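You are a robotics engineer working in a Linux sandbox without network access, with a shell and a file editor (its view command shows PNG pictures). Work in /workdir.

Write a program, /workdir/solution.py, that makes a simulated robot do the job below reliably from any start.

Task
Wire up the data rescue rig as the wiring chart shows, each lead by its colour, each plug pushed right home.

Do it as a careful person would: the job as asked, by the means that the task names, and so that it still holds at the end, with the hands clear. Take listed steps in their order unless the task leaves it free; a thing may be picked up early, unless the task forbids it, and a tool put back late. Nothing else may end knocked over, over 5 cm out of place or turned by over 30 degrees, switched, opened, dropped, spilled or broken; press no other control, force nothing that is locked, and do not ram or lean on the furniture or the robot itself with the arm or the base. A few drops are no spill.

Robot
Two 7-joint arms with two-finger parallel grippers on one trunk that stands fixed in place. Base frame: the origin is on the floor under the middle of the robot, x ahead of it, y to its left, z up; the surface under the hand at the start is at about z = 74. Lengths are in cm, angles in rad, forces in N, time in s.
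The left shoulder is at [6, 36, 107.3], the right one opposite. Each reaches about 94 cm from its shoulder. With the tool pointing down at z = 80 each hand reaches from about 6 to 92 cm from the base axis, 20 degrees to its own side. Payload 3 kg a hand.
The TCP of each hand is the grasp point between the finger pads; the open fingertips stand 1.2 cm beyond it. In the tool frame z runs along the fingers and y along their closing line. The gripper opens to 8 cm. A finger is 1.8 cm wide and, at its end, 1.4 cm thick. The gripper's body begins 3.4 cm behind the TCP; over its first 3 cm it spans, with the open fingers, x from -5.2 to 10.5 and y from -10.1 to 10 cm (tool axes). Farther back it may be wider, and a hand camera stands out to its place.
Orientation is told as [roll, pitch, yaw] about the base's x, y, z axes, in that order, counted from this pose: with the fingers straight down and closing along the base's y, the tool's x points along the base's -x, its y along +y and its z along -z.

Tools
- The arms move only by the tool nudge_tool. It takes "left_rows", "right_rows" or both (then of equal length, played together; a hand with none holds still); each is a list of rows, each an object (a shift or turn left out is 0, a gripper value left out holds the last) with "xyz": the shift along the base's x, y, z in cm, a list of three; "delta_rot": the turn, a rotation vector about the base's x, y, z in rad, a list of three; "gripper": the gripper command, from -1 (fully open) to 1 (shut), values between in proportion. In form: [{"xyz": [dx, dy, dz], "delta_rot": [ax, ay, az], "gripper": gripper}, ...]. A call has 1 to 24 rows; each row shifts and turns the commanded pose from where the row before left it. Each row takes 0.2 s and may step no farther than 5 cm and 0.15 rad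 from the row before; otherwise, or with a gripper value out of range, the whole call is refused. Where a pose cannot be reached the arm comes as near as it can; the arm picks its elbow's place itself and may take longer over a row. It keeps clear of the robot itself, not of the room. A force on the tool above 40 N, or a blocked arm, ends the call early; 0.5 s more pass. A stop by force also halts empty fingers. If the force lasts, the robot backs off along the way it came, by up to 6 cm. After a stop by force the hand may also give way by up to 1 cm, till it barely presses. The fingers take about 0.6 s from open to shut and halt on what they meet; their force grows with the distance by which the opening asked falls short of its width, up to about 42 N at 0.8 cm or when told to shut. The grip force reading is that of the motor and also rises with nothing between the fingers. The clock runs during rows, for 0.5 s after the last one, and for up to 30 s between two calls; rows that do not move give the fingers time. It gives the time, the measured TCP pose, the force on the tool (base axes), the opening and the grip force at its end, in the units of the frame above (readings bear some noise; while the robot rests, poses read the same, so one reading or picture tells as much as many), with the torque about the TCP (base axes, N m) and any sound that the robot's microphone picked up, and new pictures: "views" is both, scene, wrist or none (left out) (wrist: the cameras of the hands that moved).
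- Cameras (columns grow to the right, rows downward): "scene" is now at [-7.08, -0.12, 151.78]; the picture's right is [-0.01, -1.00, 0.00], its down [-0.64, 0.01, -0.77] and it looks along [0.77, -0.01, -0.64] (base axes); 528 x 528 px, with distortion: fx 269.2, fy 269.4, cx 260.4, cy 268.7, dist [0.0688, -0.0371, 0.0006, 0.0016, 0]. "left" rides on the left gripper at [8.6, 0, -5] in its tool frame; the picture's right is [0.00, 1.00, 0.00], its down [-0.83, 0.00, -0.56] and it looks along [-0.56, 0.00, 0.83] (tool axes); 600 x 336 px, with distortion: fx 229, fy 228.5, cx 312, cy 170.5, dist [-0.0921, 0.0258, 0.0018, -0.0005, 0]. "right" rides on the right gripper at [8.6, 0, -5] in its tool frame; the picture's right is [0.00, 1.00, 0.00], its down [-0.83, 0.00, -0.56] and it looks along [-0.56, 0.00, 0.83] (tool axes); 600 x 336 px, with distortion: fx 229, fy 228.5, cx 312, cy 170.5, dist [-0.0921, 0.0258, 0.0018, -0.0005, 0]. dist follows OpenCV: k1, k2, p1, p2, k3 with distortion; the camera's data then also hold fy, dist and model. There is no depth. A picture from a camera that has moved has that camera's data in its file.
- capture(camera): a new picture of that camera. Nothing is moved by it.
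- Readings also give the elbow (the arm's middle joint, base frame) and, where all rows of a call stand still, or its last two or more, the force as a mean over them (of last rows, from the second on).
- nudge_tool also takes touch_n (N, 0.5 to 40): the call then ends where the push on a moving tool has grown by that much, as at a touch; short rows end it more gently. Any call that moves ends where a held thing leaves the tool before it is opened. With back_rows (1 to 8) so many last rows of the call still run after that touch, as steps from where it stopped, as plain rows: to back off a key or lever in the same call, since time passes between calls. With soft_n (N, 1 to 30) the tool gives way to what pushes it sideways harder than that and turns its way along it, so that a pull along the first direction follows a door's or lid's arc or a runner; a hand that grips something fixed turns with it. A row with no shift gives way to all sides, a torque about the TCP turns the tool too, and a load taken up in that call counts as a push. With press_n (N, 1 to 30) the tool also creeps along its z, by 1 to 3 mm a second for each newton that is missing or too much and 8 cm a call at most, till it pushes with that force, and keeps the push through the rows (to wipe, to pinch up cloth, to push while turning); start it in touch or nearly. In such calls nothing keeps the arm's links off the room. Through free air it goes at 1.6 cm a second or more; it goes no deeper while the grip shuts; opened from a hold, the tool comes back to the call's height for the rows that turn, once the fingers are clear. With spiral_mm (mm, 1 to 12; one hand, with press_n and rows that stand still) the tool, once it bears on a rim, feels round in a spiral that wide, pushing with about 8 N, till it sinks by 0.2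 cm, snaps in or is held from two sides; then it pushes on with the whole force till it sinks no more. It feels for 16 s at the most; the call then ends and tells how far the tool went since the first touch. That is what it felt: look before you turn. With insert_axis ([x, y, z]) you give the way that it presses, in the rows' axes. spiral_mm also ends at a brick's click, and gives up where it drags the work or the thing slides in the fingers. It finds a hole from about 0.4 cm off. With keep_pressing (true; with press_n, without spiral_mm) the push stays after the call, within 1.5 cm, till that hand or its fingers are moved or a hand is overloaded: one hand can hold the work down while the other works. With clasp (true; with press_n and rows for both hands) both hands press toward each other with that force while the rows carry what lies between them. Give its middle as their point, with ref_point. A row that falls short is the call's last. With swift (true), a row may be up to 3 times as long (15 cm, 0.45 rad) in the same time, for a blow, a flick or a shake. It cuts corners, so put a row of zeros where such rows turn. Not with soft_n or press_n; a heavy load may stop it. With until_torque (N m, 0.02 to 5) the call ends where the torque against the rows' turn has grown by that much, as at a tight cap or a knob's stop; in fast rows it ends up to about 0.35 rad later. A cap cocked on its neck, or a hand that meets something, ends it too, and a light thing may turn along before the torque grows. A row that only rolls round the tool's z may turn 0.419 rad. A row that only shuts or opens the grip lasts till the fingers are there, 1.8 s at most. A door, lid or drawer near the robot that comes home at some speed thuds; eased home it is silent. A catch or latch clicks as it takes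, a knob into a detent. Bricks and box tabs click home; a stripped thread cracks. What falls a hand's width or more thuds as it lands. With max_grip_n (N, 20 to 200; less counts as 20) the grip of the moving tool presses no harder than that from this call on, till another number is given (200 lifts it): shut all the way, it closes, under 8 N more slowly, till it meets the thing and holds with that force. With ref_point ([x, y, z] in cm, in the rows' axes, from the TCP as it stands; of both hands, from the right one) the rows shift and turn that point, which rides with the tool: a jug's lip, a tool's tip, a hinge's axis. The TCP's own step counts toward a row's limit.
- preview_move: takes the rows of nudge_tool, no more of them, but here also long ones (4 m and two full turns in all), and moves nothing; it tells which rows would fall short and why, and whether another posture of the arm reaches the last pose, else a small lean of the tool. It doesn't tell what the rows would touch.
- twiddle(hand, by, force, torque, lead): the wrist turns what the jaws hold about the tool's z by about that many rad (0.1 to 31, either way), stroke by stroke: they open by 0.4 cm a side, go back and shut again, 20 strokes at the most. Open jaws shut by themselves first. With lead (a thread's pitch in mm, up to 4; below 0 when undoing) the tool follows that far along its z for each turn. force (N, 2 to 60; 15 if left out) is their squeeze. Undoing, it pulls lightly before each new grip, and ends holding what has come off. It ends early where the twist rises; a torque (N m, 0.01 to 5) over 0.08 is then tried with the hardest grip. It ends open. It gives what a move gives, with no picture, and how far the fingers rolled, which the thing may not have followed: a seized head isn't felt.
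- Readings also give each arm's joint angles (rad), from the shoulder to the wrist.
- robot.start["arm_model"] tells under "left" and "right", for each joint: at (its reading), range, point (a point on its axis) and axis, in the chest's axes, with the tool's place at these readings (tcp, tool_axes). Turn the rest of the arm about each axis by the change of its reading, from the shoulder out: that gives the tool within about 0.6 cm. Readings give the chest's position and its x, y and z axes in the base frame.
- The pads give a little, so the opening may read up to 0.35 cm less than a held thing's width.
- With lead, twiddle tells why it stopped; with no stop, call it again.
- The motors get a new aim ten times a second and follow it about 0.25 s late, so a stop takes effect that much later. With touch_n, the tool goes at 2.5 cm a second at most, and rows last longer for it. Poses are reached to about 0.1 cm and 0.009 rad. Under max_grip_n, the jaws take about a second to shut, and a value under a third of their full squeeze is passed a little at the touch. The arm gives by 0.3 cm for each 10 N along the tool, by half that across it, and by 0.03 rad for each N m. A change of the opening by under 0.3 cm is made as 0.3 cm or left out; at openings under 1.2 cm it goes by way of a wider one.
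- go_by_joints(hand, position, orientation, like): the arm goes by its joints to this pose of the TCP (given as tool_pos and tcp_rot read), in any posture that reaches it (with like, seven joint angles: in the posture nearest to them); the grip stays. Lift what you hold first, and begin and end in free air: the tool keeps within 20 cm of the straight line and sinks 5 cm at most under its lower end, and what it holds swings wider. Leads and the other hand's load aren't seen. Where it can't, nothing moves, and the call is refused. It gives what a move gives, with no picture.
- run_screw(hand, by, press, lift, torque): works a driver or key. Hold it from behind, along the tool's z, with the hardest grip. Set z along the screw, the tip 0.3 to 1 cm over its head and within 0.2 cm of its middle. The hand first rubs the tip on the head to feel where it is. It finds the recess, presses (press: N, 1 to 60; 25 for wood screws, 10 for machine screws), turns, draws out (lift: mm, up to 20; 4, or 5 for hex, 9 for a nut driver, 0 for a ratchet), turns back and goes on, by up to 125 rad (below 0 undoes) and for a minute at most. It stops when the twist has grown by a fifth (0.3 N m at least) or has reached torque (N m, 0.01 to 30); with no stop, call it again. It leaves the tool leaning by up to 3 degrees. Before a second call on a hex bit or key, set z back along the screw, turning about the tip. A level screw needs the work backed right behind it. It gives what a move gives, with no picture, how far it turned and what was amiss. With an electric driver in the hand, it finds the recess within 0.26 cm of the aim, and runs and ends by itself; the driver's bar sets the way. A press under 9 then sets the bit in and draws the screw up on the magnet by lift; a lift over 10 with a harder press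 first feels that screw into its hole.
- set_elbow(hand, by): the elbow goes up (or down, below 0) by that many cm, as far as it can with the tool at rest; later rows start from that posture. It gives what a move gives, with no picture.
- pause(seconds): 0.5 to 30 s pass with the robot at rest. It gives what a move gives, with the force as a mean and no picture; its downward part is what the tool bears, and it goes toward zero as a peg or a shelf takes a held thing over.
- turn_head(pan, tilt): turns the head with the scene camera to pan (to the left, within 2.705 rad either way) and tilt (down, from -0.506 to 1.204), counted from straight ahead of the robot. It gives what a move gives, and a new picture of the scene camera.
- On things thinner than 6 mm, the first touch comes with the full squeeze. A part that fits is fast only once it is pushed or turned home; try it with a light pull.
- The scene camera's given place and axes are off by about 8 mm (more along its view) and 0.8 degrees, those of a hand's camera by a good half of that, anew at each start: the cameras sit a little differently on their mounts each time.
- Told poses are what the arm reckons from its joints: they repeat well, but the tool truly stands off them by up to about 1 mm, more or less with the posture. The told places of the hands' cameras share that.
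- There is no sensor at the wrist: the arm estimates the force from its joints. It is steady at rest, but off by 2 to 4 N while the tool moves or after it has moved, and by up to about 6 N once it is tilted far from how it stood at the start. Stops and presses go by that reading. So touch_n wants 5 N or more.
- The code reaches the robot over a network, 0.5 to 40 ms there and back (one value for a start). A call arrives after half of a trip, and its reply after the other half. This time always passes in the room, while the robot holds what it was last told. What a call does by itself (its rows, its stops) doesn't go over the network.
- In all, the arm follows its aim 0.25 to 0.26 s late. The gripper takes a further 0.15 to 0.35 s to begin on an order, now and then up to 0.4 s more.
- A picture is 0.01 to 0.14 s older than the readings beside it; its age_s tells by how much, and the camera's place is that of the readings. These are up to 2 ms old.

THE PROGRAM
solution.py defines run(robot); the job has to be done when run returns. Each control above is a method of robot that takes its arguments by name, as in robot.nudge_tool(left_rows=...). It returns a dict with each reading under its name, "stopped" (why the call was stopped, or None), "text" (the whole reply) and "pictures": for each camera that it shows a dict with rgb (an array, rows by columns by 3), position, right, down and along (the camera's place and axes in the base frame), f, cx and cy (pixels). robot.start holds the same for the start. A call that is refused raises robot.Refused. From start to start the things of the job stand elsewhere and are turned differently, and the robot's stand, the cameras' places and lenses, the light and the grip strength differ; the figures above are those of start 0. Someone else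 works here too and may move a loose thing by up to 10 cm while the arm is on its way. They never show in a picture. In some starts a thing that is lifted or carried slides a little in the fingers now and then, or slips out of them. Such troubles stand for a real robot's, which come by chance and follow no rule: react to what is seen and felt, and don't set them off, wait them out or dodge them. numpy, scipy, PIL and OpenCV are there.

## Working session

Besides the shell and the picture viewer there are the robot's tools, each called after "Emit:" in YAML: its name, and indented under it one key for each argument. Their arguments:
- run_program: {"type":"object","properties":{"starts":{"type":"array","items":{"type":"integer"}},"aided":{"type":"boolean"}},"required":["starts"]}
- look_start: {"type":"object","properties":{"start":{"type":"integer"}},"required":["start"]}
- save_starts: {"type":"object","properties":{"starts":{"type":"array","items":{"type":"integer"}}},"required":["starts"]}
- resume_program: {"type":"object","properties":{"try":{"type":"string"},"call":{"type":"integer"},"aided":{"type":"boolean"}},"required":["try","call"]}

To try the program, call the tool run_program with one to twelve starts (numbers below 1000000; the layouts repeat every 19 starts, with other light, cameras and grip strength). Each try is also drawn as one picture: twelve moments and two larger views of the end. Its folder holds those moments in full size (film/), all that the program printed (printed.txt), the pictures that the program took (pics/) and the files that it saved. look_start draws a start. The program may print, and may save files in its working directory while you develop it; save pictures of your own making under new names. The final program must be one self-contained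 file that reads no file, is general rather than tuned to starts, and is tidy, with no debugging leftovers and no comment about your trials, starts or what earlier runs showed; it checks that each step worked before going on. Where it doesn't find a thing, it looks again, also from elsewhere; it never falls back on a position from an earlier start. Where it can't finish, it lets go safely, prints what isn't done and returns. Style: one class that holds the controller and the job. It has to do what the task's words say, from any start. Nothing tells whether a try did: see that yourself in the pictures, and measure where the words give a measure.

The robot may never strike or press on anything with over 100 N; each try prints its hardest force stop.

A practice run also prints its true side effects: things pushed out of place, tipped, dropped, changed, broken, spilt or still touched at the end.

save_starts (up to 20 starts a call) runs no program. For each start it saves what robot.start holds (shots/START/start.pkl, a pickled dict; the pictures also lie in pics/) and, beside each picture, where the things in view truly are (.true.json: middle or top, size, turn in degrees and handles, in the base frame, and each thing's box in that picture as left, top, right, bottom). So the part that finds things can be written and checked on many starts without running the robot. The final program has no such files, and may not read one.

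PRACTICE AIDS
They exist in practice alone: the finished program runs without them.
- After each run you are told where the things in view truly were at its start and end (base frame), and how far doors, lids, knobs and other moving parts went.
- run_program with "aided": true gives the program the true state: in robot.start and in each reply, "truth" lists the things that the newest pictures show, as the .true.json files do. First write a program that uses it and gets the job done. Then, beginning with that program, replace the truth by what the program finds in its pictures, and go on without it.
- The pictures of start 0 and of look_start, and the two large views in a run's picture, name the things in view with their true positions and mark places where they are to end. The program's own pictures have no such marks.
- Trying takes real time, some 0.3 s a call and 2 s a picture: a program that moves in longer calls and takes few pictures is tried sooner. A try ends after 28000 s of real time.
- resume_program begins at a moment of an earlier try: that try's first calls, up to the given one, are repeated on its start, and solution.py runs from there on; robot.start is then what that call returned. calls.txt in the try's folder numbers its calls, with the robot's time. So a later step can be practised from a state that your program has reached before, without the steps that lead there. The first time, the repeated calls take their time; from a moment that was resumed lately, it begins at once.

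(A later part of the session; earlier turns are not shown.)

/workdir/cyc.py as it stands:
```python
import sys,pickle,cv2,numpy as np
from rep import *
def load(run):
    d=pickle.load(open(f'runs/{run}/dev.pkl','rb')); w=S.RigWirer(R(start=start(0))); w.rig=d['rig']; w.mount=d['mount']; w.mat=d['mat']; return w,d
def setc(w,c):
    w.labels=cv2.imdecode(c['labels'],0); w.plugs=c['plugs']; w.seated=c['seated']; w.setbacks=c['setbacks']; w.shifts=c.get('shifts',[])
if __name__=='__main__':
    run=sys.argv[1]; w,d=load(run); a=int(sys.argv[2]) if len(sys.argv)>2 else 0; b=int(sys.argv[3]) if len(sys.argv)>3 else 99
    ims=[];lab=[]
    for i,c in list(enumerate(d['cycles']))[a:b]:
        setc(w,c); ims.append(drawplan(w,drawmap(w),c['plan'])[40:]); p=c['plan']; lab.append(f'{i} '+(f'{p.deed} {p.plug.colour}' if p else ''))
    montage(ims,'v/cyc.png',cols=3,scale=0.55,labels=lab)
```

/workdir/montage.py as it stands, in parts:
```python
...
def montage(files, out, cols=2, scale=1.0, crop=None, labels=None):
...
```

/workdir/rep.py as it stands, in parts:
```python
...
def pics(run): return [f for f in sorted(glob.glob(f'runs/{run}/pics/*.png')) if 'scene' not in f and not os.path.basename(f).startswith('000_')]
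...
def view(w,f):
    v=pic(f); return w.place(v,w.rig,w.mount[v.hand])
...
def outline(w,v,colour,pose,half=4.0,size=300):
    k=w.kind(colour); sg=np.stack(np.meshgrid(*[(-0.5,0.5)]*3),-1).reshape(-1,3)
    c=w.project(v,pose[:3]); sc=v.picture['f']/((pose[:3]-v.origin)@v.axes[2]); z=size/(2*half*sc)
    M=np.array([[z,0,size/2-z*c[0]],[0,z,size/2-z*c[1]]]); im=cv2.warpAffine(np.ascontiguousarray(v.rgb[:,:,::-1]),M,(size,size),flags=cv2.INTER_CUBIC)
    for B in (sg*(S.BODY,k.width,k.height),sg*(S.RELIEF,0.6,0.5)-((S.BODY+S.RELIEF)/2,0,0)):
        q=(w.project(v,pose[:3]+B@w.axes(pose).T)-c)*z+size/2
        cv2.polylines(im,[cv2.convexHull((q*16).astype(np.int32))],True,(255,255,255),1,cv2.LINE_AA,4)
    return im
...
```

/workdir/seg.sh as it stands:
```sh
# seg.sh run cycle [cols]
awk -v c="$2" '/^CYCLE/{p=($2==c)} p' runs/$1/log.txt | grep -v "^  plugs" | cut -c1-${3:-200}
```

Emit:
run_program:
  starts: [59,75,57,58,60,61,62,63,64,65]

```text
start 59: the program ran to its end; ended at 687 s after 461 calls; force stops 1, the hardest at 40 N; side effects: none; picture: runs/015_start59/film.png
truly, at the start (base frame, cm): red lead middle [49.1, 25.5, 74.3]; red plug middle [52.3, 47.3, 74.6], turned -9.0 degrees; red plug middle [45.8, 3.7, 74.6], turned 171.0 degrees; yellow lead middle [51.0, 7.3, 74.3]; yellow plug middle [52.7, 32.8, 74.6], turned -4.0 degrees; yellow plug middle [49.5, -18.2, 74.6], turned 176.0 degrees; blue lead middle [58.0, 8.0, 74.2]; blue plug middle [57.7, 30.0, 74.5], turned 1.0 degrees; blue plug middle [58.4, -14.0, 74.5], turned -179.0 degrees; green lead middle [55.0, -4.8, 74.3]; green plug middle [56.3, 17.4, 74.6], turned -3.0 degrees; green plug middle [53.8, -26.9, 74.6], turned 177.0 degrees; lithium cell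 middle [56.5, -44.7, 75.3], turned -90.0 degrees; lithium cell middle [61.7, -44.7, 75.3], turned 90.0 degrees; screen cleaner middle [53.3, 59.7, 79.6], turned -90.0 degrees; cleaning pen middle [59.9, 59.7, 80.3], turned -90.0 degrees
truly, at the end (base frame, cm): red lead middle [51.2, 31.7, 75.5]; red plug middle [62.2, 40.3, 77.2], turned -90.0 degrees; red plug middle [62.2, 22.7, 77.2], turned -90.0 degrees; yellow lead middle [50.3, 19.2, 75.2]; yellow plug middle [62.2, 32.7, 77.2], turned -90.0 degrees; yellow plug middle [62.2, 7.2, 77.2], turned -90.0 degrees; blue lead middle [51.0, 10.4, 75.6]; blue plug middle [62.2, 16.3, 77.2], turned -90.0 degrees; blue plug middle [62.2, 2.4, 77.2], turned -90.0 degrees; green lead middle [50.9, -13.2, 75.5]; green plug middle [62.4, -7.2, 77.2], turned -90.0 degrees; green plug middle [62.4, -16.1, 77.2], turned -90.0 degrees; soft brush middle [50.0, 66.3, 79.9], turned -90.0 degrees; screen cleaner middle [53.3, 59.7, 79.6], turned -90.0 degrees; swab tube middle [56.6, 66.3, 79.7], turned -90.0 degrees; cleaning pen middle [59.9, 59.7, 80.3], turned -90.0 degrees
Trying again: the green plug stood on its edge
Trying again: the green plug stood on its edge
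All eight plugs are home.
 0:g-r. 1:g-y. 2:g-y. 3:c-r 4:g-r. 5:r-b 6:d-b. 7:d-g. 8:g-g! 9:g-g! 10:c-b 11:g-b. 12:c-g 13:g-g. p0.01 p0.08 p0.07 p0.00 p0.05 p0.02 p0.11 p0.06

start 75: the program ran to its end; ended at 1243 s after 774 calls; force stops 1, the hardest at 40 N; side effects: none; picture: runs/015_start75/film.png
truly, at the start (base frame, cm): red lead middle [54.3, 17.2, 74.3]; red plug middle [55.7, 38.3, 74.6], turned 8.0 degrees; red plug middle [42.7, 1.0, 74.6], turned 118.0 degrees; yellow lead middle [60.8, 8.6, 74.3]; yellow plug middle [61.0, 34.1, 74.6], turned 1.0 degrees; yellow plug middle [62.0, -16.8, 74.6], turned -172.0 degrees; blue lead middle [49.2, 4.2, 74.2]; blue plug middle [54.9, 25.5, 74.5], turned -15.0 degrees; blue plug middle [43.7, -17.1, 74.5], turned 165.0 degrees; green lead middle [58.5, -5.8, 74.3]; green plug middle [54.3, 16.0, 74.7], turned 11.0 degrees; green plug middle [61.0, -27.8, 74.6], turned -179.0 degrees; cleaning pen middle [59.9, 54.7, 80.3], turned -90.0 degrees; screen cleaner middle [53.3, 54.7, 79.6], turned -90.0 degrees; soft brush middle [50.0, 61.3, 79.9], turned -90.0 degrees; swab tube middle [56.6, 61.3, 79.7], turned -90.0 degrees
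truly, at the end (base frame, cm): red lead middle [51.4, 26.0, 75.4]; red plug middle [62.2, 35.3, 77.2], turned -90.0 degrees; red plug middle [62.2, 17.7, 77.2], turned -90.0 degrees; yellow lead middle [50.8, 17.4, 75.3]; yellow plug middle [62.2, 27.7, 77.2], turned -90.0 degrees; yellow plug middle [62.2, 2.2, 77.2], turned -90.0 degrees; blue lead middle [53.2, 8.8, 75.7]; blue plug middle [62.2, 11.3, 77.2], turned -90.0 degrees; blue plug middle [62.2, -2.6, 77.2], turned -90.0 degrees; green lead middle [50.9, -18.3, 75.5]; green plug middle [62.4, -12.1, 77.2], turned -90.0 degrees; green plug middle [62.4, -21.1, 77.2], turned -90.0 degrees; soft brush middle [50.0, 61.3, 79.9], turned -90.0 degrees; screen cleaner middle [53.3, 54.7, 79.6], turned -90.0 degrees; swab tube middle [56.6, 61.3, 79.7], turned -90.0 degrees; cleaning pen middle [59.9, 54.7, 80.3], turned -90.0 degrees
Trying again: stopped in row 1 (left hand): the force on the tool passed its limit at 40 N (the readings are from after the stop); the commanded pose is now the measured one
Trying again: the left hand did not get down to its place
All eight plugs are home.
 0:g-b. 1:r-b 2:g-b. 3:r-g 4:r-g 5:d-g. 6:c-g 7:g-g. 8:r-y! 9:r-y 10:c-y 11:d-y. 12:r-r 13:c-r 14:d-r. 15:c-r 16:g-r. 17:c-y 18:c-y 19:c-y 20:c-y 21:c-y 22:c-y 23:c-y 24:c-y! 25:c-y 26:c-y 27:c-y 28:c-y 29:c-y 30:c-y 31:r-y 32:c-y 33:c-y 34:r-y 35:c-y 36:g-y. p-0.04 p-0.02 p0.04 p-0.01 p0.04 p0.07 p0.04 p-0.02

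start 57: the program ran to its end; ended at 600 s after 417 calls; force stops 0; side effects: none; picture: runs/015_start57/film.png
truly, at the start (base frame, cm): red lead middle [58.4, 14.6, 74.3]; red plug middle [57.6, 36.6, 74.6], turned 2.0 degrees; red plug middle [59.1, -7.4, 74.6], turned -178.0 degrees; yellow lead middle [47.4, 7.7, 74.3]; yellow plug middle [46.6, 33.2, 74.6], turned 2.0 degrees; yellow plug middle [48.3, -17.8, 74.6], turned -178.0 degrees; blue lead middle [53.2, -3.2, 74.2]; blue plug middle [53.5, 18.8, 74.5], turned -1.0 degrees; blue plug middle [53.0, -25.2, 74.5], turned 179.0 degrees; green lead middle [55.4, -16.5, 74.3]; green plug middle [55.1, 5.7, 74.6], turned 1.0 degrees; green plug middle [55.8, -38.7, 74.6], turned -179.0 degrees; lithium cell middle [61.7, -54.7, 75.3], turned 90.0 degrees; cleaning pen middle [59.9, 49.7, 80.3], turned -90.0 degrees; lithium cell middle [56.5, -54.7, 75.3], turned -90.0 degrees; screen cleaner middle [53.3, 49.7, 79.6], turned -90.0 degrees
truly, at the end (base frame, cm): red lead middle [51.2, 22.4, 75.5]; red plug middle [62.2, 30.3, 77.2], turned -90.0 degrees; red plug middle [62.2, 12.7, 77.2], turned -90.0 degrees; yellow lead middle [50.2, 10.0, 75.5]; yellow plug middle [62.2, 22.7, 77.2], turned -90.0 degrees; yellow plug middle [62.2, -2.8, 77.2], turned -90.0 degrees; blue lead middle [51.3, 1.0, 75.6]; blue plug middle [62.2, 6.3, 77.2], turned -90.0 degrees; blue plug middle [62.2, -7.6, 77.2], turned -90.0 degrees; green lead middle [50.9, -23.1, 75.5]; green plug middle [62.4, -17.2, 77.2], turned -90.0 degrees; green plug middle [62.4, -26.1, 77.2], turned -90.0 degrees; soft brush middle [50.0, 56.3, 79.9], turned -90.0 degrees; screen cleaner middle [53.3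, 49.7, 79.6], turned -90.0 degrees; swab tube middle [56.6, 56.3, 79.7], turned -90.0 degrees; cleaning pen middle [59.9, 49.7, 80.3], turned -90.0 degrees
All eight plugs are home.
 0:g-y. 1:g-y. 2:d-g. 3:c-g 4:g-g. 5:r-b 6:d-b. 7:g-b. 8:r-r 9:d-r. 10:g-r. p0.06 p0.02 p-0.02 p0.00 p-0.03 p0.08 p-0.04 p0.07

start 58: the program ran to its end; ended at 632 s after 422 calls; force stops 0; side effects: none; picture: runs/015_start58/film.png
truly, at the start (base frame, cm): red lead middle [58.9, 4.9, 74.3]; red plug middle [59.6, 26.4, 74.6], turned -11.0 degrees; red plug middle [59.7, -16.6, 74.6], turned 171.0 degrees; yellow lead middle [53.4, 10.0, 74.3]; yellow plug middle [56.4, 35.3, 74.6], turned -7.0 degrees; yellow plug middle [50.5, -15.4, 74.6], turned 173.0 degrees; blue lead middle [65.4, 5.6, 74.2]; blue plug middle [65.4, 27.6, 74.5], turned 0.0 degrees; blue plug middle [65.4, -16.4, 74.5], turned 180.0 degrees; green lead middle [55.2, -7.1, 74.4]; green plug middle [61.4, 13.2, 74.7], turned -38.0 degrees; green plug middle [54.8, -29.0, 74.6], turned 172.0 degrees; cleaning pen middle [64.9, 49.7, 80.3], turned -90.0 degrees; wiring chart middle [94.7, 7.9, 87.3], turned -90.0 degrees; screen cleaner middle [58.3, 49.7, 79.6], turned -90.0 degrees
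truly, at the end (base frame, cm): red lead middle [57.3, 18.2, 75.5]; red plug middle [67.2, 30.3, 77.2], turned -90.0 degrees; red plug middle [67.2, 12.7, 77.2], turned -90.0 degrees; yellow lead middle [56.1, 7.1, 75.7]; yellow plug middle [67.2, 22.7, 77.2], turned -90.0 degrees; yellow plug middle [67.2, -2.8, 77.2], turned -90.0 degrees; blue lead middle [58.1, 3.8, 76.7]; blue plug middle [67.2, 6.3, 77.2], turned -90.0 degrees; blue plug middle [67.2, -7.6, 77.2], turned 90.0 degrees; green lead middle [56.8, -19.1, 75.5]; green plug middle [67.4, -17.2, 77.2], turned -90.0 degrees; green plug middle [67.4, -26.1, 77.2], turned -90.0 degrees; soft brush middle [55.0, 56.3, 79.9], turned -90.0 degrees; screen cleaner middle [58.3, 49.7, 79.6], turned -90.0 degrees; swab tube middle [61.6, 56.3, 79.7], turned -90.0 degrees; cleaning pen middle [64.9, 49.7, 80.3], turned -90.0 degrees
All eight plugs are home.
 0:g-g. 1:r-g 2:g-g. 3:g-y. 4:g-y. 5:c-r 6:d-r. 7:g-r. 8:r-b 9:r-b 10:d-b. 11:g-b. p-0.02 p-0.07 p0.03 p-0.07 p0.06 p0.01 p-0.06 p0.00

start 60: the program ran to its end; ended at 696 s after 464 calls; force stops 0; side effects: none; picture: runs/015_start60/film.png
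truly, at the start (base frame, cm): red lead middle [57.0, 14.0, 74.7]; red plug middle [56.9, 35.4, 74.6], turned -7.0 degrees; red plug middle [51.2, -5.5, 74.8], turned 140.0 degrees; yellow lead middle [46.4, -6.5, 74.3]; yellow plug middle [47.1, 19.0, 74.6], turned -2.0 degrees; yellow plug middle [45.7, -32.0, 74.6], turned 178.0 degrees; blue lead middle [50.9, 4.2, 74.2]; blue plug middle [52.5, 25.1, 74.5], turned -27.0 degrees; blue plug middle [52.8, -17.6, 74.5], turned 177.0 degrees; green lead middle [58.4, -4.0, 74.3]; green plug middle [58.3, 18.2, 74.6], turned 0.0 degrees; green plug middle [58.5, -26.2, 74.6], turned -180.0 degrees; cleaning pen middle [59.9, 49.7, 80.3], turned -90.0 degrees; screen cleaner middle [53.3, 49.7, 79.6], turned -90.0 degrees; soft brush middle [50.0, 56.3, 79.9], turned -90.0 degrees; swab tube middle [56.6, 56.3, 79.7], turned -90.0 degrees
truly, at the end (base frame, cm): red lead middle [51.2, 22.6, 75.5]; red plug middle [62.2, 30.3, 77.1], turned -90.0 degrees; red plug middle [62.2, 12.7, 77.2], turned -90.0 degrees; yellow lead middle [50.7, 9.5, 75.2]; yellow plug middle [62.2, 22.7, 77.1], turned -90.0 degrees; yellow plug middle [62.2, -2.8, 77.2], turned -90.0 degrees; blue lead middle [52.5, 2.8, 75.5]; blue plug middle [62.2, 6.3, 77.2], turned -90.0 degrees; blue plug middle [62.2, -7.6, 77.2], turned -90.0 degrees; green lead middle [51.0, -23.6, 75.5]; green plug middle [62.4, -17.2, 77.2], turned -90.0 degrees; green plug middle [62.4, -26.1, 77.2], turned -90.0 degrees; soft brush middle [50.0, 56.3, 79.9], turned -90.0 degrees; screen cleaner middle [53.3, 49.7, 79.6], turned -90.0 degrees; swab tube middle [56.6, 56.3, 79.7], turned -90.0 degrees; cleaning pen middle [59.9, 49.7, 80.3], turned -90.0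 degrees
Trying again: the green plug stood on its edge
Trying again: the green plug stood on its edge
All eight plugs are home.
 0:d-b. 1:g-y. 2:g-y. 3:r-g 4:g-b. 5:d-g. 6:g-g! 7:g-g! 8:r-r 9:d-r. 10:c-r 11:g-r. 12:c-g 13:g-g. p-0.00 p-0.03 p0.10 p0.07 p0.03 p0.03 p-0.02 p0.03

start 61: the program ran to its end; ended at 674 s after 445 calls; force stops 0; side effects: none; picture: runs/015_start61/film.png
truly, at the start (base frame, cm): red lead middle [49.8, 4.1, 74.4]; red plug middle [55.5, 25.2, 74.6], turned -15.0 degrees; red plug middle [43.4, -16.9, 74.6], turned 163.0 degrees; yellow lead middle [50.3, 7.0, 74.3]; yellow plug middle [49.5, 32.5, 74.6], turned 2.0 degrees; yellow plug middle [51.4, -18.5, 74.6], turned -178.0 degrees; blue lead middle [60.8, -10.3, 74.2]; blue plug middle [60.6, 11.7, 74.5], turned 1.0 degrees; blue plug middle [61.1, -32.3, 74.5], turned -179.0 degrees; green lead middle [54.1, -7.0, 74.3]; green plug middle [55.2, 15.1, 74.6], turned -3.0 degrees; green plug middle [53.1, -29.2, 74.6], turned 177.0 degrees; cleaning pen middle [59.9, 54.7, 80.3], turned -90.0 degrees; screen cleaner middle [53.3, 54.7, 79.6], turned -90.0 degrees; wiring chart middle [88.1, 12.6, 87.3], turned -88.0 degrees; swab tube middle [56.6, 61.3, 79.7], turned -90.0 degrees
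truly, at the end (base frame, cm): red lead middle [54.2, 22.5, 75.9]; red plug middle [62.2, 35.3, 77.2], turned 90.0 degrees; red plug middle [62.2, 17.7, 77.2], turned -90.0 degrees; yellow lead middle [50.5, 13.6, 75.2]; yellow plug middle [62.2, 27.7, 77.2], turned -90.0 degrees; yellow plug middle [62.2, 2.2, 77.2], turned -90.0 degrees; blue lead middle [51.8, 1.9, 75.6]; blue plug middle [62.2, 11.3, 77.2], turned -90.0 degrees; blue plug middle [62.2, -2.6, 77.2], turned -90.0 degrees; green lead middle [50.9, -18.2, 75.5]; green plug middle [62.4, -12.2, 77.2], turned -90.0 degrees; green plug middle [62.4, -21.1, 77.2], turned -90.0 degrees; soft brush middle [50.0, 61.3, 79.9], turned -90.0 degrees; screen cleaner middle [53.3, 54.7, 79.6], turned -90.0 degrees; swab tube middle [56.6, 61.3, 79.7], turned -90.0 degrees; cleaning pen middle [59.9, 54.7, 80.3], turned -90.0 degrees
Trying again: the green plug stood on its edge
All eight plugs are home.
 0:g-r. 1:d-y. 2:c-r 3:g-y. 4:g-r. 5:B-b 6:g-b. 7:r-g 8:d-g. 9:g-g! 10:r-b 11:g-b. 12:g-g. p0.02 p0.01 p-0.00 p0.00 p0.00 p0.04 p0.00 p-0.02

start 62: the program ran to its end; ended at 825 s after 574 calls; force stops 1, the hardest at 40 N; side effects: none; picture: runs/015_start62/film.png
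truly, at the start (base frame, cm): red lead middle [45.3, 10.4, 74.3]; red plug middle [47.3, 32.4, 74.6], turned -5.0 degrees; red plug middle [43.2, -11.5, 74.6], turned 175.0 degrees; yellow lead middle [59.1, 8.7, 74.3]; yellow plug middle [58.3, 34.2, 74.6], turned 2.0 degrees; yellow plug middle [59.9, -16.8, 74.6], turned -178.0 degrees; blue lead middle [56.6, -6.6, 74.2]; blue plug middle [53.1, 15.1, 74.5], turned 9.0 degrees; blue plug middle [60.3, -28.3, 74.5], turned -171.0 degrees; green lead middle [54.0, -17.7, 74.3]; green plug middle [57.3, 4.2, 74.7], turned -9.0 degrees; green plug middle [50.8, -39.7, 74.6], turned 172.0 degrees; cleaning pen middle [59.9, 44.7, 80.3], turned -90.0 degrees; screen cleaner middle [53.3, 44.7, 79.6], turned -90.0 degrees; lithium cell middle [56.5, -59.7, 75.3], turned -90.0 degrees; lithium cell middle [61.7, -59.7, 75.3], turned 90.0 degrees
truly, at the end (base frame, cm): red lead middle [56.9, 11.0, 76.7]; red plug middle [62.2, 25.3, 77.2], turned -90.0 degrees; red plug middle [62.2, 7.7, 77.2], turned -90.0 degrees; yellow lead middle [51.4, 4.2, 75.8]; yellow plug middle [62.2, 17.7, 77.2], turned -90.0 degrees; yellow plug middle [62.2, -7.8, 77.2], turned -90.0 degrees; blue lead middle [51.3, -6.9, 75.5]; blue plug middle [62.2, 1.3, 77.2], turned -90.0 degrees; blue plug middle [62.2, -12.6, 77.2], turned -90.0 degrees; green lead middle [50.8, -27.6, 75.5]; green plug middle [62.4, -22.1, 77.2], turned -90.0 degrees; green plug middle [62.4, -31.1, 77.2], turned -90.0 degrees; soft brush middle [50.0, 51.3, 79.9], turned -90.0 degrees; swab tube middle [56.6, 51.3, 79.7], turned -90.0 degrees; screen cleaner middle [53.3, 44.7, 79.6], turned -90.0 degrees; lithium cell middle [56.5, -59.7, 75.3], turned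 -90.0 degrees
Trying again: the green plug does not go into store LAN
Trying again: the blue plug does not go into dock DATA
All eight plugs are home.
 0:g-gxxxx! 1:g-r. 2:g-y. 3:c-r 4:g-r. 5:r-y 6:g-y. 7:c-b 8:d-b. 9:g-bxxxx! 10:d-g. 11:c-g 12:g-g. 13:c-b 14:g-b. p-0.00 p0.00 p0.07 p0.02 p-0.00 p0.02 p-0.03 p-0.01

start 63: the program ran to its end; ended at 662 s after 443 calls; force stops 0; side effects: none; picture: runs/015_start63/film.png
truly, at the start (base frame, cm): red lead middle [44.4, 4.3, 74.3]; red plug middle [42.9, 26.2, 74.6], turned 4.0 degrees; red plug middle [45.8, -17.7, 74.6], turned -176.0 degrees; yellow lead middle [58.9, 13.2, 74.3]; yellow plug middle [58.0, 38.7, 74.6], turned 2.0 degrees; yellow plug middle [60.7, -12.3, 74.6], turned -173.0 degrees; blue lead middle [57.3, -0.3, 74.4]; blue plug middle [62.3, 21.1, 74.5], turned -14.0 degrees; blue plug middle [53.7, -22.0, 74.5], turned 173.0 degrees; green lead middle [59.0, -12.5, 74.3]; green plug middle [60.4, 9.6, 74.6], turned -4.0 degrees; green plug middle [57.6, -34.7, 74.6], turned 176.0 degrees; cleaning pen middle [59.9, 49.7, 80.3], turned -90.0 degrees; lithium cell middle [56.5, -54.7, 75.3], turned -90.0 degrees; lithium cell middle [61.7, -54.7, 75.3], turned 90.0 degrees; lithium cell middle [66.9, -54.7, 75.3], turned -90.0 degrees
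truly, at the end (base frame, cm): red lead middle [51.2, 21.7, 75.5]; red plug middle [62.2, 30.3, 77.2], turned -90.0 degrees; red plug middle [62.2, 12.7, 77.2], turned -90.0 degrees; yellow lead middle [51.9, 11.6, 75.3]; yellow plug middle [62.2, 22.7, 77.2], turned -90.0 degrees; yellow plug middle [62.2, -2.8, 77.2], turned -90.0 degrees; blue lead middle [51.0, -1.1, 75.6]; blue plug middle [62.2, 6.3, 77.2], turned -90.0 degrees; blue plug middle [62.2, -7.6, 77.2], turned -90.0 degrees; green lead middle [51.0, -23.3, 75.5]; green plug middle [62.4, -17.2, 77.2], turned -90.0 degrees; green plug middle [62.4, -26.1, 77.2], turned -90.0 degrees; soft brush middle [50.0, 56.3, 79.9], turned -90.0 degrees; screen cleaner middle [53.3, 49.7, 79.6], turned -90.0 degrees; swab tube middle [56.6, 56.3, 79.7], turned -90.0 degrees; cleaning pen middle [59.9, 49.7, 80.3], turned -90.0 degrees
Trying again: the green plug stood on its edge
All eight plugs are home.
 0:g-r. 1:g-y. 2:g-r. 3:r-y 4:g-y. 5:d-b. 6:c-b 7:g-b. 8:r-g 9:d-g. 10:g-g! 11:c-g 12:g-g. p-0.05 p0.06 p-0.03 p-0.09 p-0.00 p0.09 p-0.01 p0.01

start 64: the program ran to its end; ended at 634 s after 425 calls; force stops 0; side effects: none; picture: runs/015_start64/film.png
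truly, at the start (base frame, cm): red lead middle [45.6, 1.9, 74.3]; red plug middle [46.0, 23.9, 74.6], turned -1.0 degrees; red plug middle [45.2, -20.2, 74.6], turned 179.0 degrees; yellow lead middle [57.5, 6.2, 74.3]; yellow plug middle [54.3, 31.5, 74.6], turned 7.0 degrees; yellow plug middle [60.7, -19.1, 74.6], turned -173.0 degrees; blue lead middle [47.8, -16.4, 74.2]; blue plug middle [52.0, 5.2, 74.5], turned -11.0 degrees; blue plug middle [43.7, -38.1, 74.5], turned 169.0 degrees; green lead middle [55.7, -14.5, 74.3]; green plug middle [54.5, 7.6, 74.6], turned 8.0 degrees; green plug middle [55.0, -36.6, 74.6], turned 177.0 degrees; cleaning pen middle [59.9, 44.7, 80.3], turned -90.0 degrees; wiring chart middle [84.3, -4.9, 87.3], turned -90.0 degrees; screen cleaner middle [53.3, 44.7, 79.6], turned -90.0 degrees; lithium cell middle [61.7, -59.7, 75.3], turned 90.0 degrees
truly, at the end (base frame, cm): red lead middle [51.2, 16.7, 75.5]; red plug middle [62.2, 25.3, 77.2], turned -90.0 degrees; red plug middle [62.2, 7.7, 77.2], turned -90.0 degrees; yellow lead middle [51.1, 4.3, 75.4]; yellow plug middle [62.2, 17.7, 77.2], turned -90.0 degrees; yellow plug middle [62.2, -7.8, 77.2], turned -90.0 degrees; blue lead middle [51.3, -7.0, 75.6]; blue plug middle [62.2, 1.3, 77.2], turned -90.0 degrees; blue plug middle [62.2, -12.6, 77.2], turned -90.0 degrees; green lead middle [50.9, -28.0, 75.5]; green plug middle [62.4, -22.2, 77.2], turned -90.0 degrees; green plug middle [62.4, -31.1, 77.2], turned -90.0 degrees; soft brush middle [50.0, 51.3, 79.9], turned -90.0 degrees; swab tube middle [56.6, 51.3, 79.7], turned -90.0 degrees; screen cleaner middle [53.3, 44.7, 79.6], turned -90.0 degrees; lithium cell middle [56.5, -59.7, 75.3], turned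 -90.0 degrees
Trying again: the green plug stood on its edge
All eight plugs are home.
 0:g-r. 1:g-y. 2:g-r. 3:r-y 4:g-y. 5:g-b. 6:c-b 7:g-b. 8:c-g 9:d-g. 10:g-g! 11:g-g. p0.04 p0.00 p0.06 p0.02 p0.01 p-0.05 p-0.02 p0.01

start 65: the program ran to its end; ended at 649 s after 439 calls; force stops 0; side effects: none; picture: runs/015_start65/film.png
truly, at the start (base frame, cm): red lead middle [44.8, 16.9, 74.3]; red plug middle [44.0, 39.0, 74.6], turned 2.0 degrees; red plug middle [45.5, -5.1, 74.6], turned -178.0 degrees; yellow lead middle [49.2, 7.9, 74.3]; yellow plug middle [49.3, 33.4, 74.6], turned 0.0 degrees; yellow plug middle [49.2, -17.7, 74.6], turned 180.0 degrees; blue lead middle [58.5, -3.6, 74.3]; blue plug middle [55.0, 18.1, 74.5], turned 7.0 degrees; blue plug middle [62.2, -25.3, 74.5], turned -174.0 degrees; green lead middle [59.3, -14.7, 74.3]; green plug middle [59.3, 6.8, 74.6], turned 12.0 degrees; green plug middle [60.1, -35.4, 74.6], turned -153.0 degrees; cleaning pen middle [59.9, 49.7, 80.3], turned -90.0 degrees; screen cleaner middle [53.3, 49.7, 79.6], turned -90.0 degrees; air blower middle [63.2, 56.3, 80.5], turned -90.0 degrees; swab tube middle [56.6, 56.3, 79.7], turned -90.0 degrees
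truly, at the end (base frame, cm): red lead middle [51.2, 22.1, 75.6]; red plug middle [62.2, 30.3, 77.2], turned -91.0 degrees; red plug middle [62.2, 12.7, 77.2], turned -90.0 degrees; yellow lead middle [50.3, 10.1, 75.4]; yellow plug middle [62.2, 22.7, 77.2], turned -90.0 degrees; yellow plug middle [62.2, -2.8, 77.2], turned -90.0 degrees; blue lead middle [51.0, -1.6, 75.6]; blue plug middle [62.2, 6.3, 77.2], turned -90.0 degrees; blue plug middle [62.2, -7.6, 77.2], turned -90.0 degrees; green lead middle [50.9, -23.3, 75.5]; green plug middle [62.4, -17.1, 77.2], turned -90.0 degrees; green plug middle [62.4, -26.1, 77.2], turned -90.0 degrees; soft brush middle [50.0, 56.3, 79.9], turned -90.0 degrees; screen cleaner middle [53.3, 49.7, 79.6], turned -90.0 degrees; swab tube middle [56.6, 56.3, 79.7], turned -90.0 degrees; cleaning pen middle [59.9, 49.7, 80.3], turned -90.0 degrees
Trying again: the right hand did not get down to its place
Trying again: the green plug stood on its edge
All eight plugs are home.
 0:g-y. 1:g-y. 2:d-r. 3:g-r. 4:r-b 5:c-b! 6:r-b 7:d-b. 8:g-b. 9:c-g 10:d-g. 11:g-g! 12:g-g. p-0.09 p0.04 p-0.00 p0.04 p-0.02 p0.03 p0.04 p0.01
```

```bash
cd /workdir; bash seg.sh 015_start62 0 150; echo; bash seg.sh 015_start62 9 150 | grep -v "^     [0-9]"
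```

```text
CYCLE 0 t 17.3 pic 10 cpu 0.3 seats 
  PLAN grasp green [-12.74 -34.47   0.65   0.     0.   -98.96] cost 0.6 {'socket': 'store LAN', 'hand': 'right', 'gap': 0.15, 'draw': None}
     22.1 left [-26.35  61.95  30.03   0.    -0.17  -0.17] lag [-0.15 -0.05 -0.03] F [ 0. -1.  0.] 8.01 [-0.1 -0.6 -0.5  2.6 -0.3  1.  -0.3]  
     26.0 right [-13.25 -38.01   8.99  -0.11  10.2  -98.89] lag [-0.03  0.09  0.01] F [1. 3. 1.] 2.52 [ 0.1  0.2 -0.2  2.5  0.5  0.4  1.1]  
   fit pic 14 green guess [-12.74 -34.47   0.65   0.     0.   -98.96] -> [-12.59 -34.62   0.65   0.     0.   -98.6 ] 0.08
     27.2 right [-12.48 -34.38   8.95   0.11  -6.02 -98.89] lag [-0.05  0.11  0.05] F [ 1.  2. -1.] 2.52 [ 0.4  0.2 -0.4  2.6 -0.   0.4  1.7]  
     28.4 right [-12.45 -34.37   4.05   0.11  -5.9  -98.78] lag [-0.08  0.1  -0.01] F [1. 2. 1.] 2.52 [ 0.3  0.4 -0.3  2.5  0.1  0.3  1.6]  
     30.9 right [-12.6  -34.25   1.4    0.11  -5.9  -98.78] lag [-0.01  0.08  0.03] F [ 2.  1. -0.] 2.52 [ 0.3  0.5 -0.3  2.5  0.1  0.2  1.6]  
     grip right 1.43 38.5  
     41.6 right [ -6.95 -26.04   3.99   0.11  -6.02  -0.06] lag [-0.11 -0.01 -0.03] F [1. 3. 0.] 1.43 [ 0.1  0.4  0.   2.4 -0.1  0.2  0.2]  
   fit pic 15 green guess [ -6.59 -26.04   3.23  -0.    -0.11  -0.06] -> [ -6.59 -25.9    3.23  -0.    -0.11  -0.06] 0.08
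   fit pic 15 green guess [ -6.59 -26.04   3.23  -0.    -0.11  -0.06] -> [ -6.59 -25.9    3.27  -0.     0.77  -0.06] 0.07
     42.9 right [ -4.45 -26.23   3.96   0.11  -6.02  -0.06] lag [-0.11  0.04 -0.  ] F [ 1.  2. -0.] 1.43 [ 0.   0.5  0.   2.3 -0.1  0.2  0.2]  
     44.1 right [ -3.98 -26.12   3.97   0.11  -6.02  -0.06] lag [-0.09 -0.03 -0.01] F [1. 3. 0.] 1.4 [ 0.   0.5  0.   2.3 -0.1  0.2  0.2]  
   start push [ -3.06 -26.19   3.96   0.11  -5.9   -0.  ]
     45.0 right [ -3.77 -26.15   3.98   0.11  -6.02  -0.06] lag [-0.05 -0.03 -0.03] F [ 0.  3. -0.] 1.4 [ 0.   0.5  0.   2.3 -0.1  0.2  0.2]  
     45.9 right [ -3.51 -26.14   3.96   0.11  -6.02  -0.06] lag [-0.06 -0.04 -0.01] F [ 0.  3. -0.] 1.4 [ 0.   0.5  0.   2.3 -0.1  0.2  0.2]  
     46.8 right [ -3.24 -26.13   3.97   0.11  -6.02  -0.06] lag [-0.08 -0.05 -0.02] F [-0.  3. -1.] 1.4 [ 0.   0.5  0.   2.3 -0.1  0.2  0.2]  
     47.8 right [ -2.96 -26.16   3.96   0.11  -6.02  -0.06] lag [-0.11 -0.02 -0.01] F [-0.  2. -0.] 1.4 [ 0.   0.5  0.   2.3 -0.1  0.3  0.2]  
     48.7 right [ -2.77 -26.17   3.87   0.11  -5.79  -0.06] lag [-0.05 -0.01  0.08] F [-1.  3. -2.] 1.4 [ 0.   0.5  0.   2.3 -0.1  0.3  0.2]  
     49.6 right [ -2.64 -26.17   3.88   0.11  -5.73   0.06] lag [ 0.07 -0.01  0.07] F [-5.  3. -2.] 1.4 [ 0.   0.5  0.   2.3 -0.1  0.3  0.2]  
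     50.5 right [ -2.41 -26.18   3.9    0.    -5.73  -0.06] lag [0.09 0.   0.05] F [-6.  2. -1.] 1.4 [ 0.   0.5  0.   2.2 -0.1  0.3  0.2]  
     51.5 right [ -2.38 -26.18   3.91   0.    -5.61   0.06] lag [0.31 0.   0.04] F [-11.   2.   0.] 1.4 [ 0.   0.5  0.   2.2 -0.1  0.3  0.2]  
     52.4 right [ -2.36 -26.18   3.92   0.    -5.39   0.06] lag [0.54 0.   0.03] F [-17.   2.   2.] 1.4 [ 0.   0.5  0.   2.2 -0.1  0.3  0.2]  
     53.3 right [ -2.25 -26.18   3.91   0.    -5.1    0.06] lag [0.68 0.   0.04] F [-24.   2.   4.] 1.4 [ 0.   0.5  0.   2.2 -0.1  0.3  0.2]  
     54.3 right [ -2.2  -26.17   3.91   0.    -5.1    0.06] lag [ 0.8  -0.01  0.04] F [-29.   2.   8.] 1.4 [ 0.   0.5  0.   2.2 -0.1  0.3  0.2]  
     55.2 right [ -2.2  -26.17   3.89   0.    -5.5    0.  ] lag [ 0.13 -0.01  0.06] F [-10.   2.   1.] 1.4 [ 0.   0.5  0.   2.2 -0.1  0.3  0.2]  
   push (False, np.float64(0.8612282160406983))
     56.9 right [ -5.44 -26.16   4.01   0.11  -6.02  -0.06] lag [-0.12 -0.03 -0.05] F [ 1.  2. -0.] 1.4 [ 0.1  0.5  0.   2.4 -0.1  0.2  0.2]  
   fit pic 16 green guess [ -5.94 -26.02   3.25  -0.    -0.11  -0.06] -> [ -5.94 -26.04   3.25  -0.    -0.11  -0.06] 0.21
   fit pic 16 green guess [ -5.94 -26.02   3.25  -0.    -0.11  -0.06] -> [ -5.94 -26.04   3.55  -0.     3.53  -0.06] 0.1
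     58.2 right [ -3.61 -26.15   3.68   0.    -9.68   0.06] lag [-0.12 -0.01  0.01] F [ 0.  4. -1.] 1.4 [ 0.1  0.5  0.   2.3 -0.1  0.1  0.2]  
     59.4 right [ -3.12 -26.16   3.67   0.    -9.68   0.06] lag [-0.13 -0.02  0.02] F [0. 4. 0.] 1.4 [ 0.1  0.5  0.   2.3 -0.1  0.1  0.2]  
   start push [ -2.23 -26.17   3.69   0.11  -9.55  -0.  ]
     60.3 right [ -2.86 -26.15   3.71   0.    -9.68   0.06] lag [-0.14 -0.03 -0.01] F [-0.  4.  1.] 1.4 [ 0.1  0.5  0.   2.3 -0.1  0.2  0.2]  
     61.2 right [ -2.83 -26.16   3.72   0.    -9.57   0.06] lag [ 0.08 -0.02 -0.02] F [-5.  4.  2.] 1.4 [ 0.1  0.5  0.   2.3 -0.1  0.2  0.2]  
     62.1 right [ -2.82 -26.16   3.73   0.    -9.4    0.06] lag [ 0.32 -0.02 -0.03] F [-11.   4.   4.] 1.4 [ 0.1  0.5  0.   2.3 -0.1  0.2  0.2]  
     63.1 right [ -2.65 -26.18   3.72   0.    -9.28   0.06] lag [ 0.4  -0.   -0.02] F [-15.   4.   5.] 1.4 [ 0.1  0.5  0.   2.3 -0.1  0.2  0.2]  
     64.0 right [ -2.46 -26.19   3.76   0.    -9.22   0.06] lag [ 0.46  0.01 -0.06] F [-17.   4.   8.] 1.4 [ 0.1  0.5  0.   2.3 -0.1  0.2  0.2]  
     64.9 right [ -2.43 -26.19   3.76   0.    -9.22   0.06] lag [ 0.68  0.01 -0.06] F [-23.   5.   9.] 1.4 [ 0.1  0.5  0.   2.3 -0.1  0.2  0.2]  
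     65.8 right [ -2.41 -26.19   3.76  -0.11  -8.94   0.06] lag [ 0.89  0.01 -0.06] F [-28.   3.   9.] 1.4 [ 0.1  0.5  0.   2.3 -0.1  0.2  0.2]  
     66.8 right [ -2.41 -26.19   3.75  -0.11  -9.11   0.06] lag [ 0.27  0.01 -0.05] F [-11.   5.   4.] 1.4 [ 0.1  0.5  0.   2.3 -0.1  0.2  0.2]  
   push (False, np.float64(-0.17944277491526295))
     68.3 right [ -4.57 -26.14   3.69   0.    -9.68   0.  ] lag [-0.16 -0.03 -0.  ] F [ 1.  4. -0.] 1.4 [ 0.1  0.5  0.   2.4 -0.1  0.1  0.2]  
   fit pic 17 green guess [ -4.86 -26.03   3.2   -0.11  -0.14  -0.02] -> [ -4.86 -26.01   3.2   -0.11  -0.14  -0.02] 0.09
   fit pic 17 green guess [ -4.86 -26.03   3.2   -0.11  -0.14  -0.02] -> [ -4.86 -26.01   3.09  -0.11  -2.58  -0.02] 0.08
     69.4 right [ -3.77 -26.16   3.89   0.    -9.68   0.  ] lag [-0.14 -0.02 -0.  ] F [ 0.  3. -1.] 1.4 [ 0.1  0.5  0.   2.3 -0.1  0.1  0.2]  
     70.5 right [ -3.34 -26.18   3.9    0.    -9.68   0.  ] lag [-0.11 -0.03 -0.02] F [-0.  4. -1.] 1.4 [ 0.1  0.5  0.   2.3 -0.1  0.1  0.2]  
   start push [ -2.41 -26.18   3.89   0.11  -9.55  -0.  ]
     71.5 right [ -3.06 -26.17   3.91   0.    -9.68   0.  ] lag [-0.14 -0.04 -0.03] F [-0.  4. -0.] 1.4 [ 0.1  0.5  0.   2.3 -0.1  0.2  0.2]  
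     72.4 right [ -2.84 -26.17   3.84   0.    -9.63   0.  ] lag [-0.11 -0.04  0.04] F [-2.  3. -0.] 1.4 [ 0.1  0.5  0.   2.3 -0.1  0.2  0.2]  
     73.3 right [ -2.73 -26.17   3.76   0.    -9.28   0.06] lag [ 0.03 -0.04  0.12] F [-4.  3. -3.] 1.4 [ 0.1  0.5  0.   2.3 -0.1  0.2  0.2]  
     74.2 right [ -2.69 -26.17   3.76   0.    -9.28   0.06] lag [ 0.24 -0.04  0.12] F [-9.  2.  0.] 1.4 [ 0.1  0.5  0.   2.3 -0.1  0.2  0.2]  
     75.2 right [ -2.49 -26.18   3.76   0.    -9.17   0.06] lag [ 0.29 -0.03  0.12] F [-12.   3.   1.] 1.4 [ 0.1  0.5  0.   2.3 -0.1  0.2  0.2]  
     76.1 right [ -2.41 -26.18   3.8    0.    -9.     0.06] lag [ 0.46 -0.03  0.08] F [-18.   3.   3.] 1.4 [ 0.1  0.5  0.   2.3 -0.1  0.2  0.2]  
     77.0 right [ -2.41 -26.18   3.8    0.    -9.11   0.06] lag [ 0.15 -0.03  0.08] F [-7.  2. -1.] 1.4 [ 0.1  0.5  0.   2.3 -0.1  0.2  0.2]  
   push (False, np.float64(4.166601351940358e-06))
     78.5 right [ -4.75 -26.14   3.9    0.    -9.68   0.06] lag [-0.16 -0.04 -0.01] F [ 2.  2. -0.] 1.4 [ 0.1  0.5  0.   2.4 -0.1  0.1  0.2]  
   fit pic 18 green guess [ -5.04 -26.01   3.41  -0.11  -0.14   0.04] -> [ -5.04 -26.01   3.41  -0.11  -0.14   0.04] 0.1
   fit pic 18 green guess [ -5.04 -26.01   3.41  -0.11  -0.14   0.04] -> [ -5.04 -26.01   3.31  -0.11  -2.     0.04] 0.08
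     79.7 right [ -3.79 -26.16   3.48   0.    -9.68   0.06] lag [-0.12 -0.02  0.01] F [1. 2. 1.] 1.4 [ 0.1  0.5  0.   2.3 -0.1  0.1  0.2]  
     80.8 right [ -3.32 -26.18   3.47   0.    -9.68   0.06] lag [-0.11 -0.02  0.02] F [1. 2. 0.] 1.4 [ 0.1  0.5  0.   2.3 -0.1  0.1  0.2]  
   start push [ -2.41 -26.18   3.49   0.11  -9.55  -0.  ]
     81.7 right [ -3.06 -26.16   3.47   0.    -9.68   0.06] lag [-0.12 -0.04  0.03] F [2. 2. 1.] 1.4 [ 0.1  0.5  0.   2.3 -0.1  0.1  0.2]  
     82.7 right [ -3.01 -26.16   3.49   0.    -9.57  -0.06] lag [ 0.08 -0.04  0.01] F [-4.  2.  2.] 1.4 [ 0.1  0.5  0.   2.3 -0.1  0.1  0.2]  
     83.6 right [ -3.01 -26.16   3.5    0.06  -9.4    0.06] lag [ 0.33 -0.04  0.  ] F [-10.   2.   4.] 1.4 [ 0.1  0.5  0.   2.3 -0.1  0.2  0.2]  
     84.5 right [ -2.96 -26.18   3.5    0.    -9.22   0.06] lag [ 0.53 -0.02  0.  ] F [-18.   2.   7.] 1.4 [ 0.1  0.5  0.   2.3 -0.1  0.2  0.2]  
     85.4 right [ -2.95 -26.18   3.52   0.    -9.51   0.06] lag [ 0.16 -0.02 -0.02] F [-7.  2.  4.] 1.4 [ 0.1  0.5  0.   2.3 -0.1  0.2  0.2]  
   push (False, np.float64(-0.5500021426592023))
     87.0 right [ -4.75 -26.15   3.49   0.    -9.68   0.  ] lag [-0.16 -0.03 -0.  ] F [ 2.  2. -0.] 1.4 [ 0.1  0.5 -0.   2.4 -0.1  0.1  0.2]  
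  TROUBLE the green plug does not go into store LAN
     91.0 right [-13.33 -26.12   4.53   0.17  -5.9    0.34] lag [-0.17 -0.06 -0.04] F [ 1.  2. -1.] 1.4 [ 0.1  0.3  0.   2.6 -0.1  0.1  0.2]  
     92.6 right [-13.31 -26.15   1.86   0.17  -5.9    0.34] lag [-0.19 -0.03 -0.07] F [-1.  3. -2.] 1.4 [ 0.1  0.4 -0.   2.6 -0.1  0.   0.2]  
     grip right 2.6 0.1  
     95.4 right [-13.36 -26.2   16.04   0.29  -5.9    0.34] lag [-0.14  0.02 -0.04] F [ 1.  3. -1.] 2.6 [ 0.  -0.   0.1  2.6 -0.   0.4  0.1]  

CYCLE 9 t 417.1 pic 61 cpu 0.0 seats r-0.06/0.13 y-0.02/0.10 r-0.02/0.15 y-0.06/0.10 b-0.12/0.20
  PLAN grasp blue [-10.88  11.29   0.5    0.     0.    63.57] cost 0.7 {'socket': 'dock DATA', 'hand': 'right', 'gap': 0.42, 'draw': None}
   fit pic 65 blue guess [-10.88  11.29   0.5    0.     0.    63.57] -> [-10.87  11.3    0.5    0.     0.    63.56] 0.09
     grip right 1.57 37.8  
   fit pic 66 blue guess [-6.26  6.33  3.33  0.06 -0.17  0.06] -> [-6.26  6.46  3.33  0.06 -0.17  0.06] 0.25
   fit pic 66 blue guess [-6.26  6.33  3.33  0.06 -0.17  0.06] -> [-6.26  6.46  3.51  0.06 -1.64  0.06] 0.16
   start push [-2.59  6.17  4.27  0.17 -4.66 -0.  ]
   push (False, np.float64(0.48078916599983534))
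   fit pic 67 blue guess [-5.24  6.32  3.33  0.    0.02  0.12] -> [-5.24  6.32  3.33  0.    0.02  0.12] 0.34
   fit pic 67 blue guess [-5.24  6.32  3.33  0.    0.02  0.12] -> [-5.24  6.3   3.68  0.    0.27  0.12] 0.19
   start push [-2.12  6.19  3.92  0.17 -4.91 -0.  ]
   push (False, np.float64(-0.6870924383315802))
   fit pic 68 blue guess [-4.11  6.34  3.31  0.   -0.19  0.17] -> [-4.11  6.31  3.31  0.   -0.19  0.17] 0.37
   fit pic 68 blue guess [-4.11  6.34  3.31  0.   -0.19  0.17] -> [-4.11  6.34  2.92  0.   -2.09  0.17] 0.18
   start push [-2.77  6.18  4.53  0.17 -3.01 -0.  ]
   push (False, np.float64(0.7015630714573922))
   fit pic 69 blue guess [-5.46  6.34  3.5  -0.06  0.03  0.11] -> [-5.46  6.35  3.5  -0.06  0.03  0.11] 0.34
   fit pic 69 blue guess [-5.46  6.34  3.5  -0.06  0.03  0.11] -> [-5.46  6.34  3.87 -0.06  2.93  0.11] 0.19
   start push [-2.1   6.18  3.77  0.17 -5.91 -0.  ]
   push (False, np.float64(-0.7015105050046859))
  TROUBLE the blue plug does not go into dock DATA
     grip right 2.77 0.1  
```

```bash
cd /workdir; cat t12.py
```

```text
from cyc import *
import sys
run=sys.argv[1]; w,d=load(run); F=pics(run); ims=[]
for n in map(int,sys.argv[2:]):
    f=[f for f in d['fits'] if f[0]==n][0]; v=view(w,F[n])
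    ims.append(outline(w,v,f[1],f[2])); ims.append(outline(w,v,f[1],f[3]))
    sh=w.shares(v)[f[1]]; v.rgb=np.repeat(np.clip(sh*180,0,255).astype(np.uint8)[...,None],3,2); ims.append(outline(w,v,f[1],f[2]))
montage(ims,'v/a.png',cols=6,scale=0.85)
```

```bash
cd /workdir; cat > t24.py <<'E'
from cyc import *
run=sys.argv[1]; w,d=load(run); F=pics(run); ims=[]
for n in map(int,sys.argv[2:]):
    f=[f for f in d['fits'] if f[0]==n][0]; v=view(w,F[n])
    ims.append(outline(w,v,f[1],f[2],half=4.5,size=380))
montage(ims,'v/a.png',cols=4,scale=1,labels=sys.argv[2:])
E
python t24.py 015_start62 14 15 16 17 65 66 67 68; grep -n "PLAN\|fit pic\|start push\|   push" runs/015_start62/log.txt | awk 'NR>30' | cut -c1-150 | grep -A6 "PLAN grasp" | grep -v "^--" | tail -42
```

```text
182:  PLAN rake yellow [ -3.59 -11.24   0.6    0.     0.   -93.86] cost 7.1 {'hand': 'right', 'pose': array([ -2.1 ,  -7.45,   1.43,   0.  , -16.  ,  
192:  PLAN grasp yellow [-13.13 -11.72   0.6    0.     0.   -96.58] cost 1.8 {'socket': 'cloner 19 V', 'hand': 'left', 'gap': 0.42, 'draw': None}
195:   fit pic 49 yellow guess [-13.13 -11.72   0.6    0.     0.   -96.58] -> [-13.19 -11.82   0.6    0.     0.   -96.72] 0.13
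201:   fit pic 50 yellow guess [-6.32 -2.98  3.2   0.   -0.11 -0.34] -> [-6.32 -2.82  3.2   0.   -0.11 -0.34] 0.12
202:   fit pic 50 yellow guess [-6.32 -2.98  3.2   0.   -0.11 -0.34] -> [-6.32 -2.82  3.36  0.    1.27 -0.34] 0.07
205:   start push [-2.68 -2.96  4.38  0.23 -6.07 -0.  ]
217:   push (True, np.float64(0.7422205188892061))
222:  PLAN carry blue [ -8.03 -20.92   0.5    0.     0.   -46.78] cost 5.3 {'hand': 'right', 'pose': array([-10.64, -18.15,   1.31,   0.  ,  -4.  , 13
233:  PLAN grasp blue [-11.37 -23.32   0.5    0.     0.   -82.72] cost 0.5 {'socket': 'cloner SOURCE', 'hand': 'right', 'gap': 0.15, 'draw': array([-1
236:   fit pic 59 blue guess [-11.37 -23.32   0.5    0.     0.   -82.72] -> [-11.27 -23.57   0.5    0.     0.   -83.01] 0.14
244:   fit pic 60 blue guess [-6.25 -7.48  3.33 -0.    0.06 -0.17] -> [-6.25 -7.38  3.33 -0.    0.06 -0.17] 0.15
245:   fit pic 60 blue guess [-6.25 -7.48  3.33 -0.    0.06 -0.17] -> [-6.25 -7.38  3.34 -0.   -2.69 -0.17] 0.13
248:   start push [-2.64 -7.7   4.14  0.11 -6.19  0.  ]
261:   push (True, np.float64(1.0279133672571368))
266:  PLAN grasp blue [-10.88  11.29   0.5    0.     0.    63.57] cost 0.7 {'socket': 'dock DATA', 'hand': 'right', 'gap': 0.42, 'draw': None}
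269:   fit pic 65 blue guess [-10.88  11.29   0.5    0.     0.    63.57] -> [-10.87  11.3    0.5    0.     0.    63.56] 0.09
275:   fit pic 66 blue guess [-6.26  6.33  3.33  0.06 -0.17  0.06] -> [-6.26  6.46  3.33  0.06 -0.17  0.06] 0.25
276:   fit pic 66 blue guess [-6.26  6.33  3.33  0.06 -0.17  0.06] -> [-6.26  6.46  3.51  0.06 -1.64  0.06] 0.16
279:   start push [-2.59  6.17  4.27  0.17 -4.66 -0.  ]
291:   push (False, np.float64(0.48078916599983534))
293:   fit pic 67 blue guess [-5.24  6.32  3.33  0.    0.02  0.12] -> [-5.24  6.32  3.33  0.    0.02  0.12] 0.34
344:  PLAN grasp green [-12.64 -27.03   0.65   0.     0.   -24.84] cost 0.0 {'socket': 'store LAN', 'hand': 'right', 'gap': 0.15, 'draw': array([-16. 
347:   fit pic 74 green guess [-12.64 -27.03   0.65   0.     0.   -24.84] -> [-12.55 -27.03   0.65   0.     0.   -25.11] 0.09
355:   fit pic 75 green guess [ -6.74 -26.15   3.09  -0.11  -0.4   -0.07] -> [ -6.74 -26.01   3.09  -0.11  -0.4   -0.07] 0.07
356:   fit pic 75 green guess [ -6.74 -26.15   3.09  -0.11  -0.4   -0.07] -> [ -6.74 -26.01   3.05  -0.11  -2.61  -0.07] 0.07
359:   start push [ -3.06 -26.19   3.98  -0.17  -6.13   0.  ]
373:   push (True, np.float64(1.339234059395052))
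378:  PLAN carry green [-13.49   0.67   0.65   0.     0.    54.93] cost 4.8 {'hand': 'right', 'pose': array([-15.67,  -2.44,   1.31,   0.  ,  -4.  ,  
389:  PLAN grasp green [-16.67  -2.6    0.65   0.     0.    57.86] cost 0.0 {'socket': 'cloner LAN', 'hand': 'right', 'gap': 0.15, 'draw': None}
392:   fit pic 84 green guess [-16.67  -2.6    0.65   0.     0.    57.86] -> [-16.69  -2.66   0.65   0.     0.    56.9 ] 0.09
398:   fit pic 85 green guess [ -6.69 -17.27   3.09   0.    -0.11   0.06] -> [ -6.69 -17.15   3.09   0.    -0.11   0.06] 0.08
399:   fit pic 85 green guess [ -6.69 -17.27   3.09   0.    -0.11   0.06] -> [ -6.69 -17.15   3.06   0.    -0.27   0.06] 0.08
402:   start push [ -2.97 -17.32   4.07  -0.17  -6.07   0.  ]
416:   push (True, np.float64(1.4163612500651064))
421:  PLAN carry blue [-13.05  10.6    0.5    0.     0.    19.65] cost 6.1 {'hand': 'right', 'pose': array([-20.27,   7.78,   1.31,   0.  ,  -4.  ,  3
432:  PLAN grasp blue [-9.88  3.17  0.5   0.    0.   22.41] cost 0.0 {'socket': 'dock DATA', 'hand': 'left', 'gap': 0.15, 'draw': None}
435:   fit pic 94 blue guess [-9.88  3.17  0.5   0.    0.   22.41] -> [-9.84  3.19  0.5   0.    0.   22.94] 0.1
441:   fit pic 95 blue guess [-7.04  6.21  3.23  0.4   0.17  0.27] -> [-7.04  6.39  3.23  0.4   0.17  0.27] 0.17
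442:   fit pic 95 blue guess [-7.04  6.21  3.23  0.4   0.17  0.27] -> [-7.04  6.39  3.22  0.4  -2.05  0.27] 0.16
445:   start push [-2.7   6.12  4.19  0.23 -5.79  0.  ]
458:   push (True, np.float64(1.0213500551359027))
467:   start push [ -3.05 -26.05   3.94   0.    -6.     0.  ]
```

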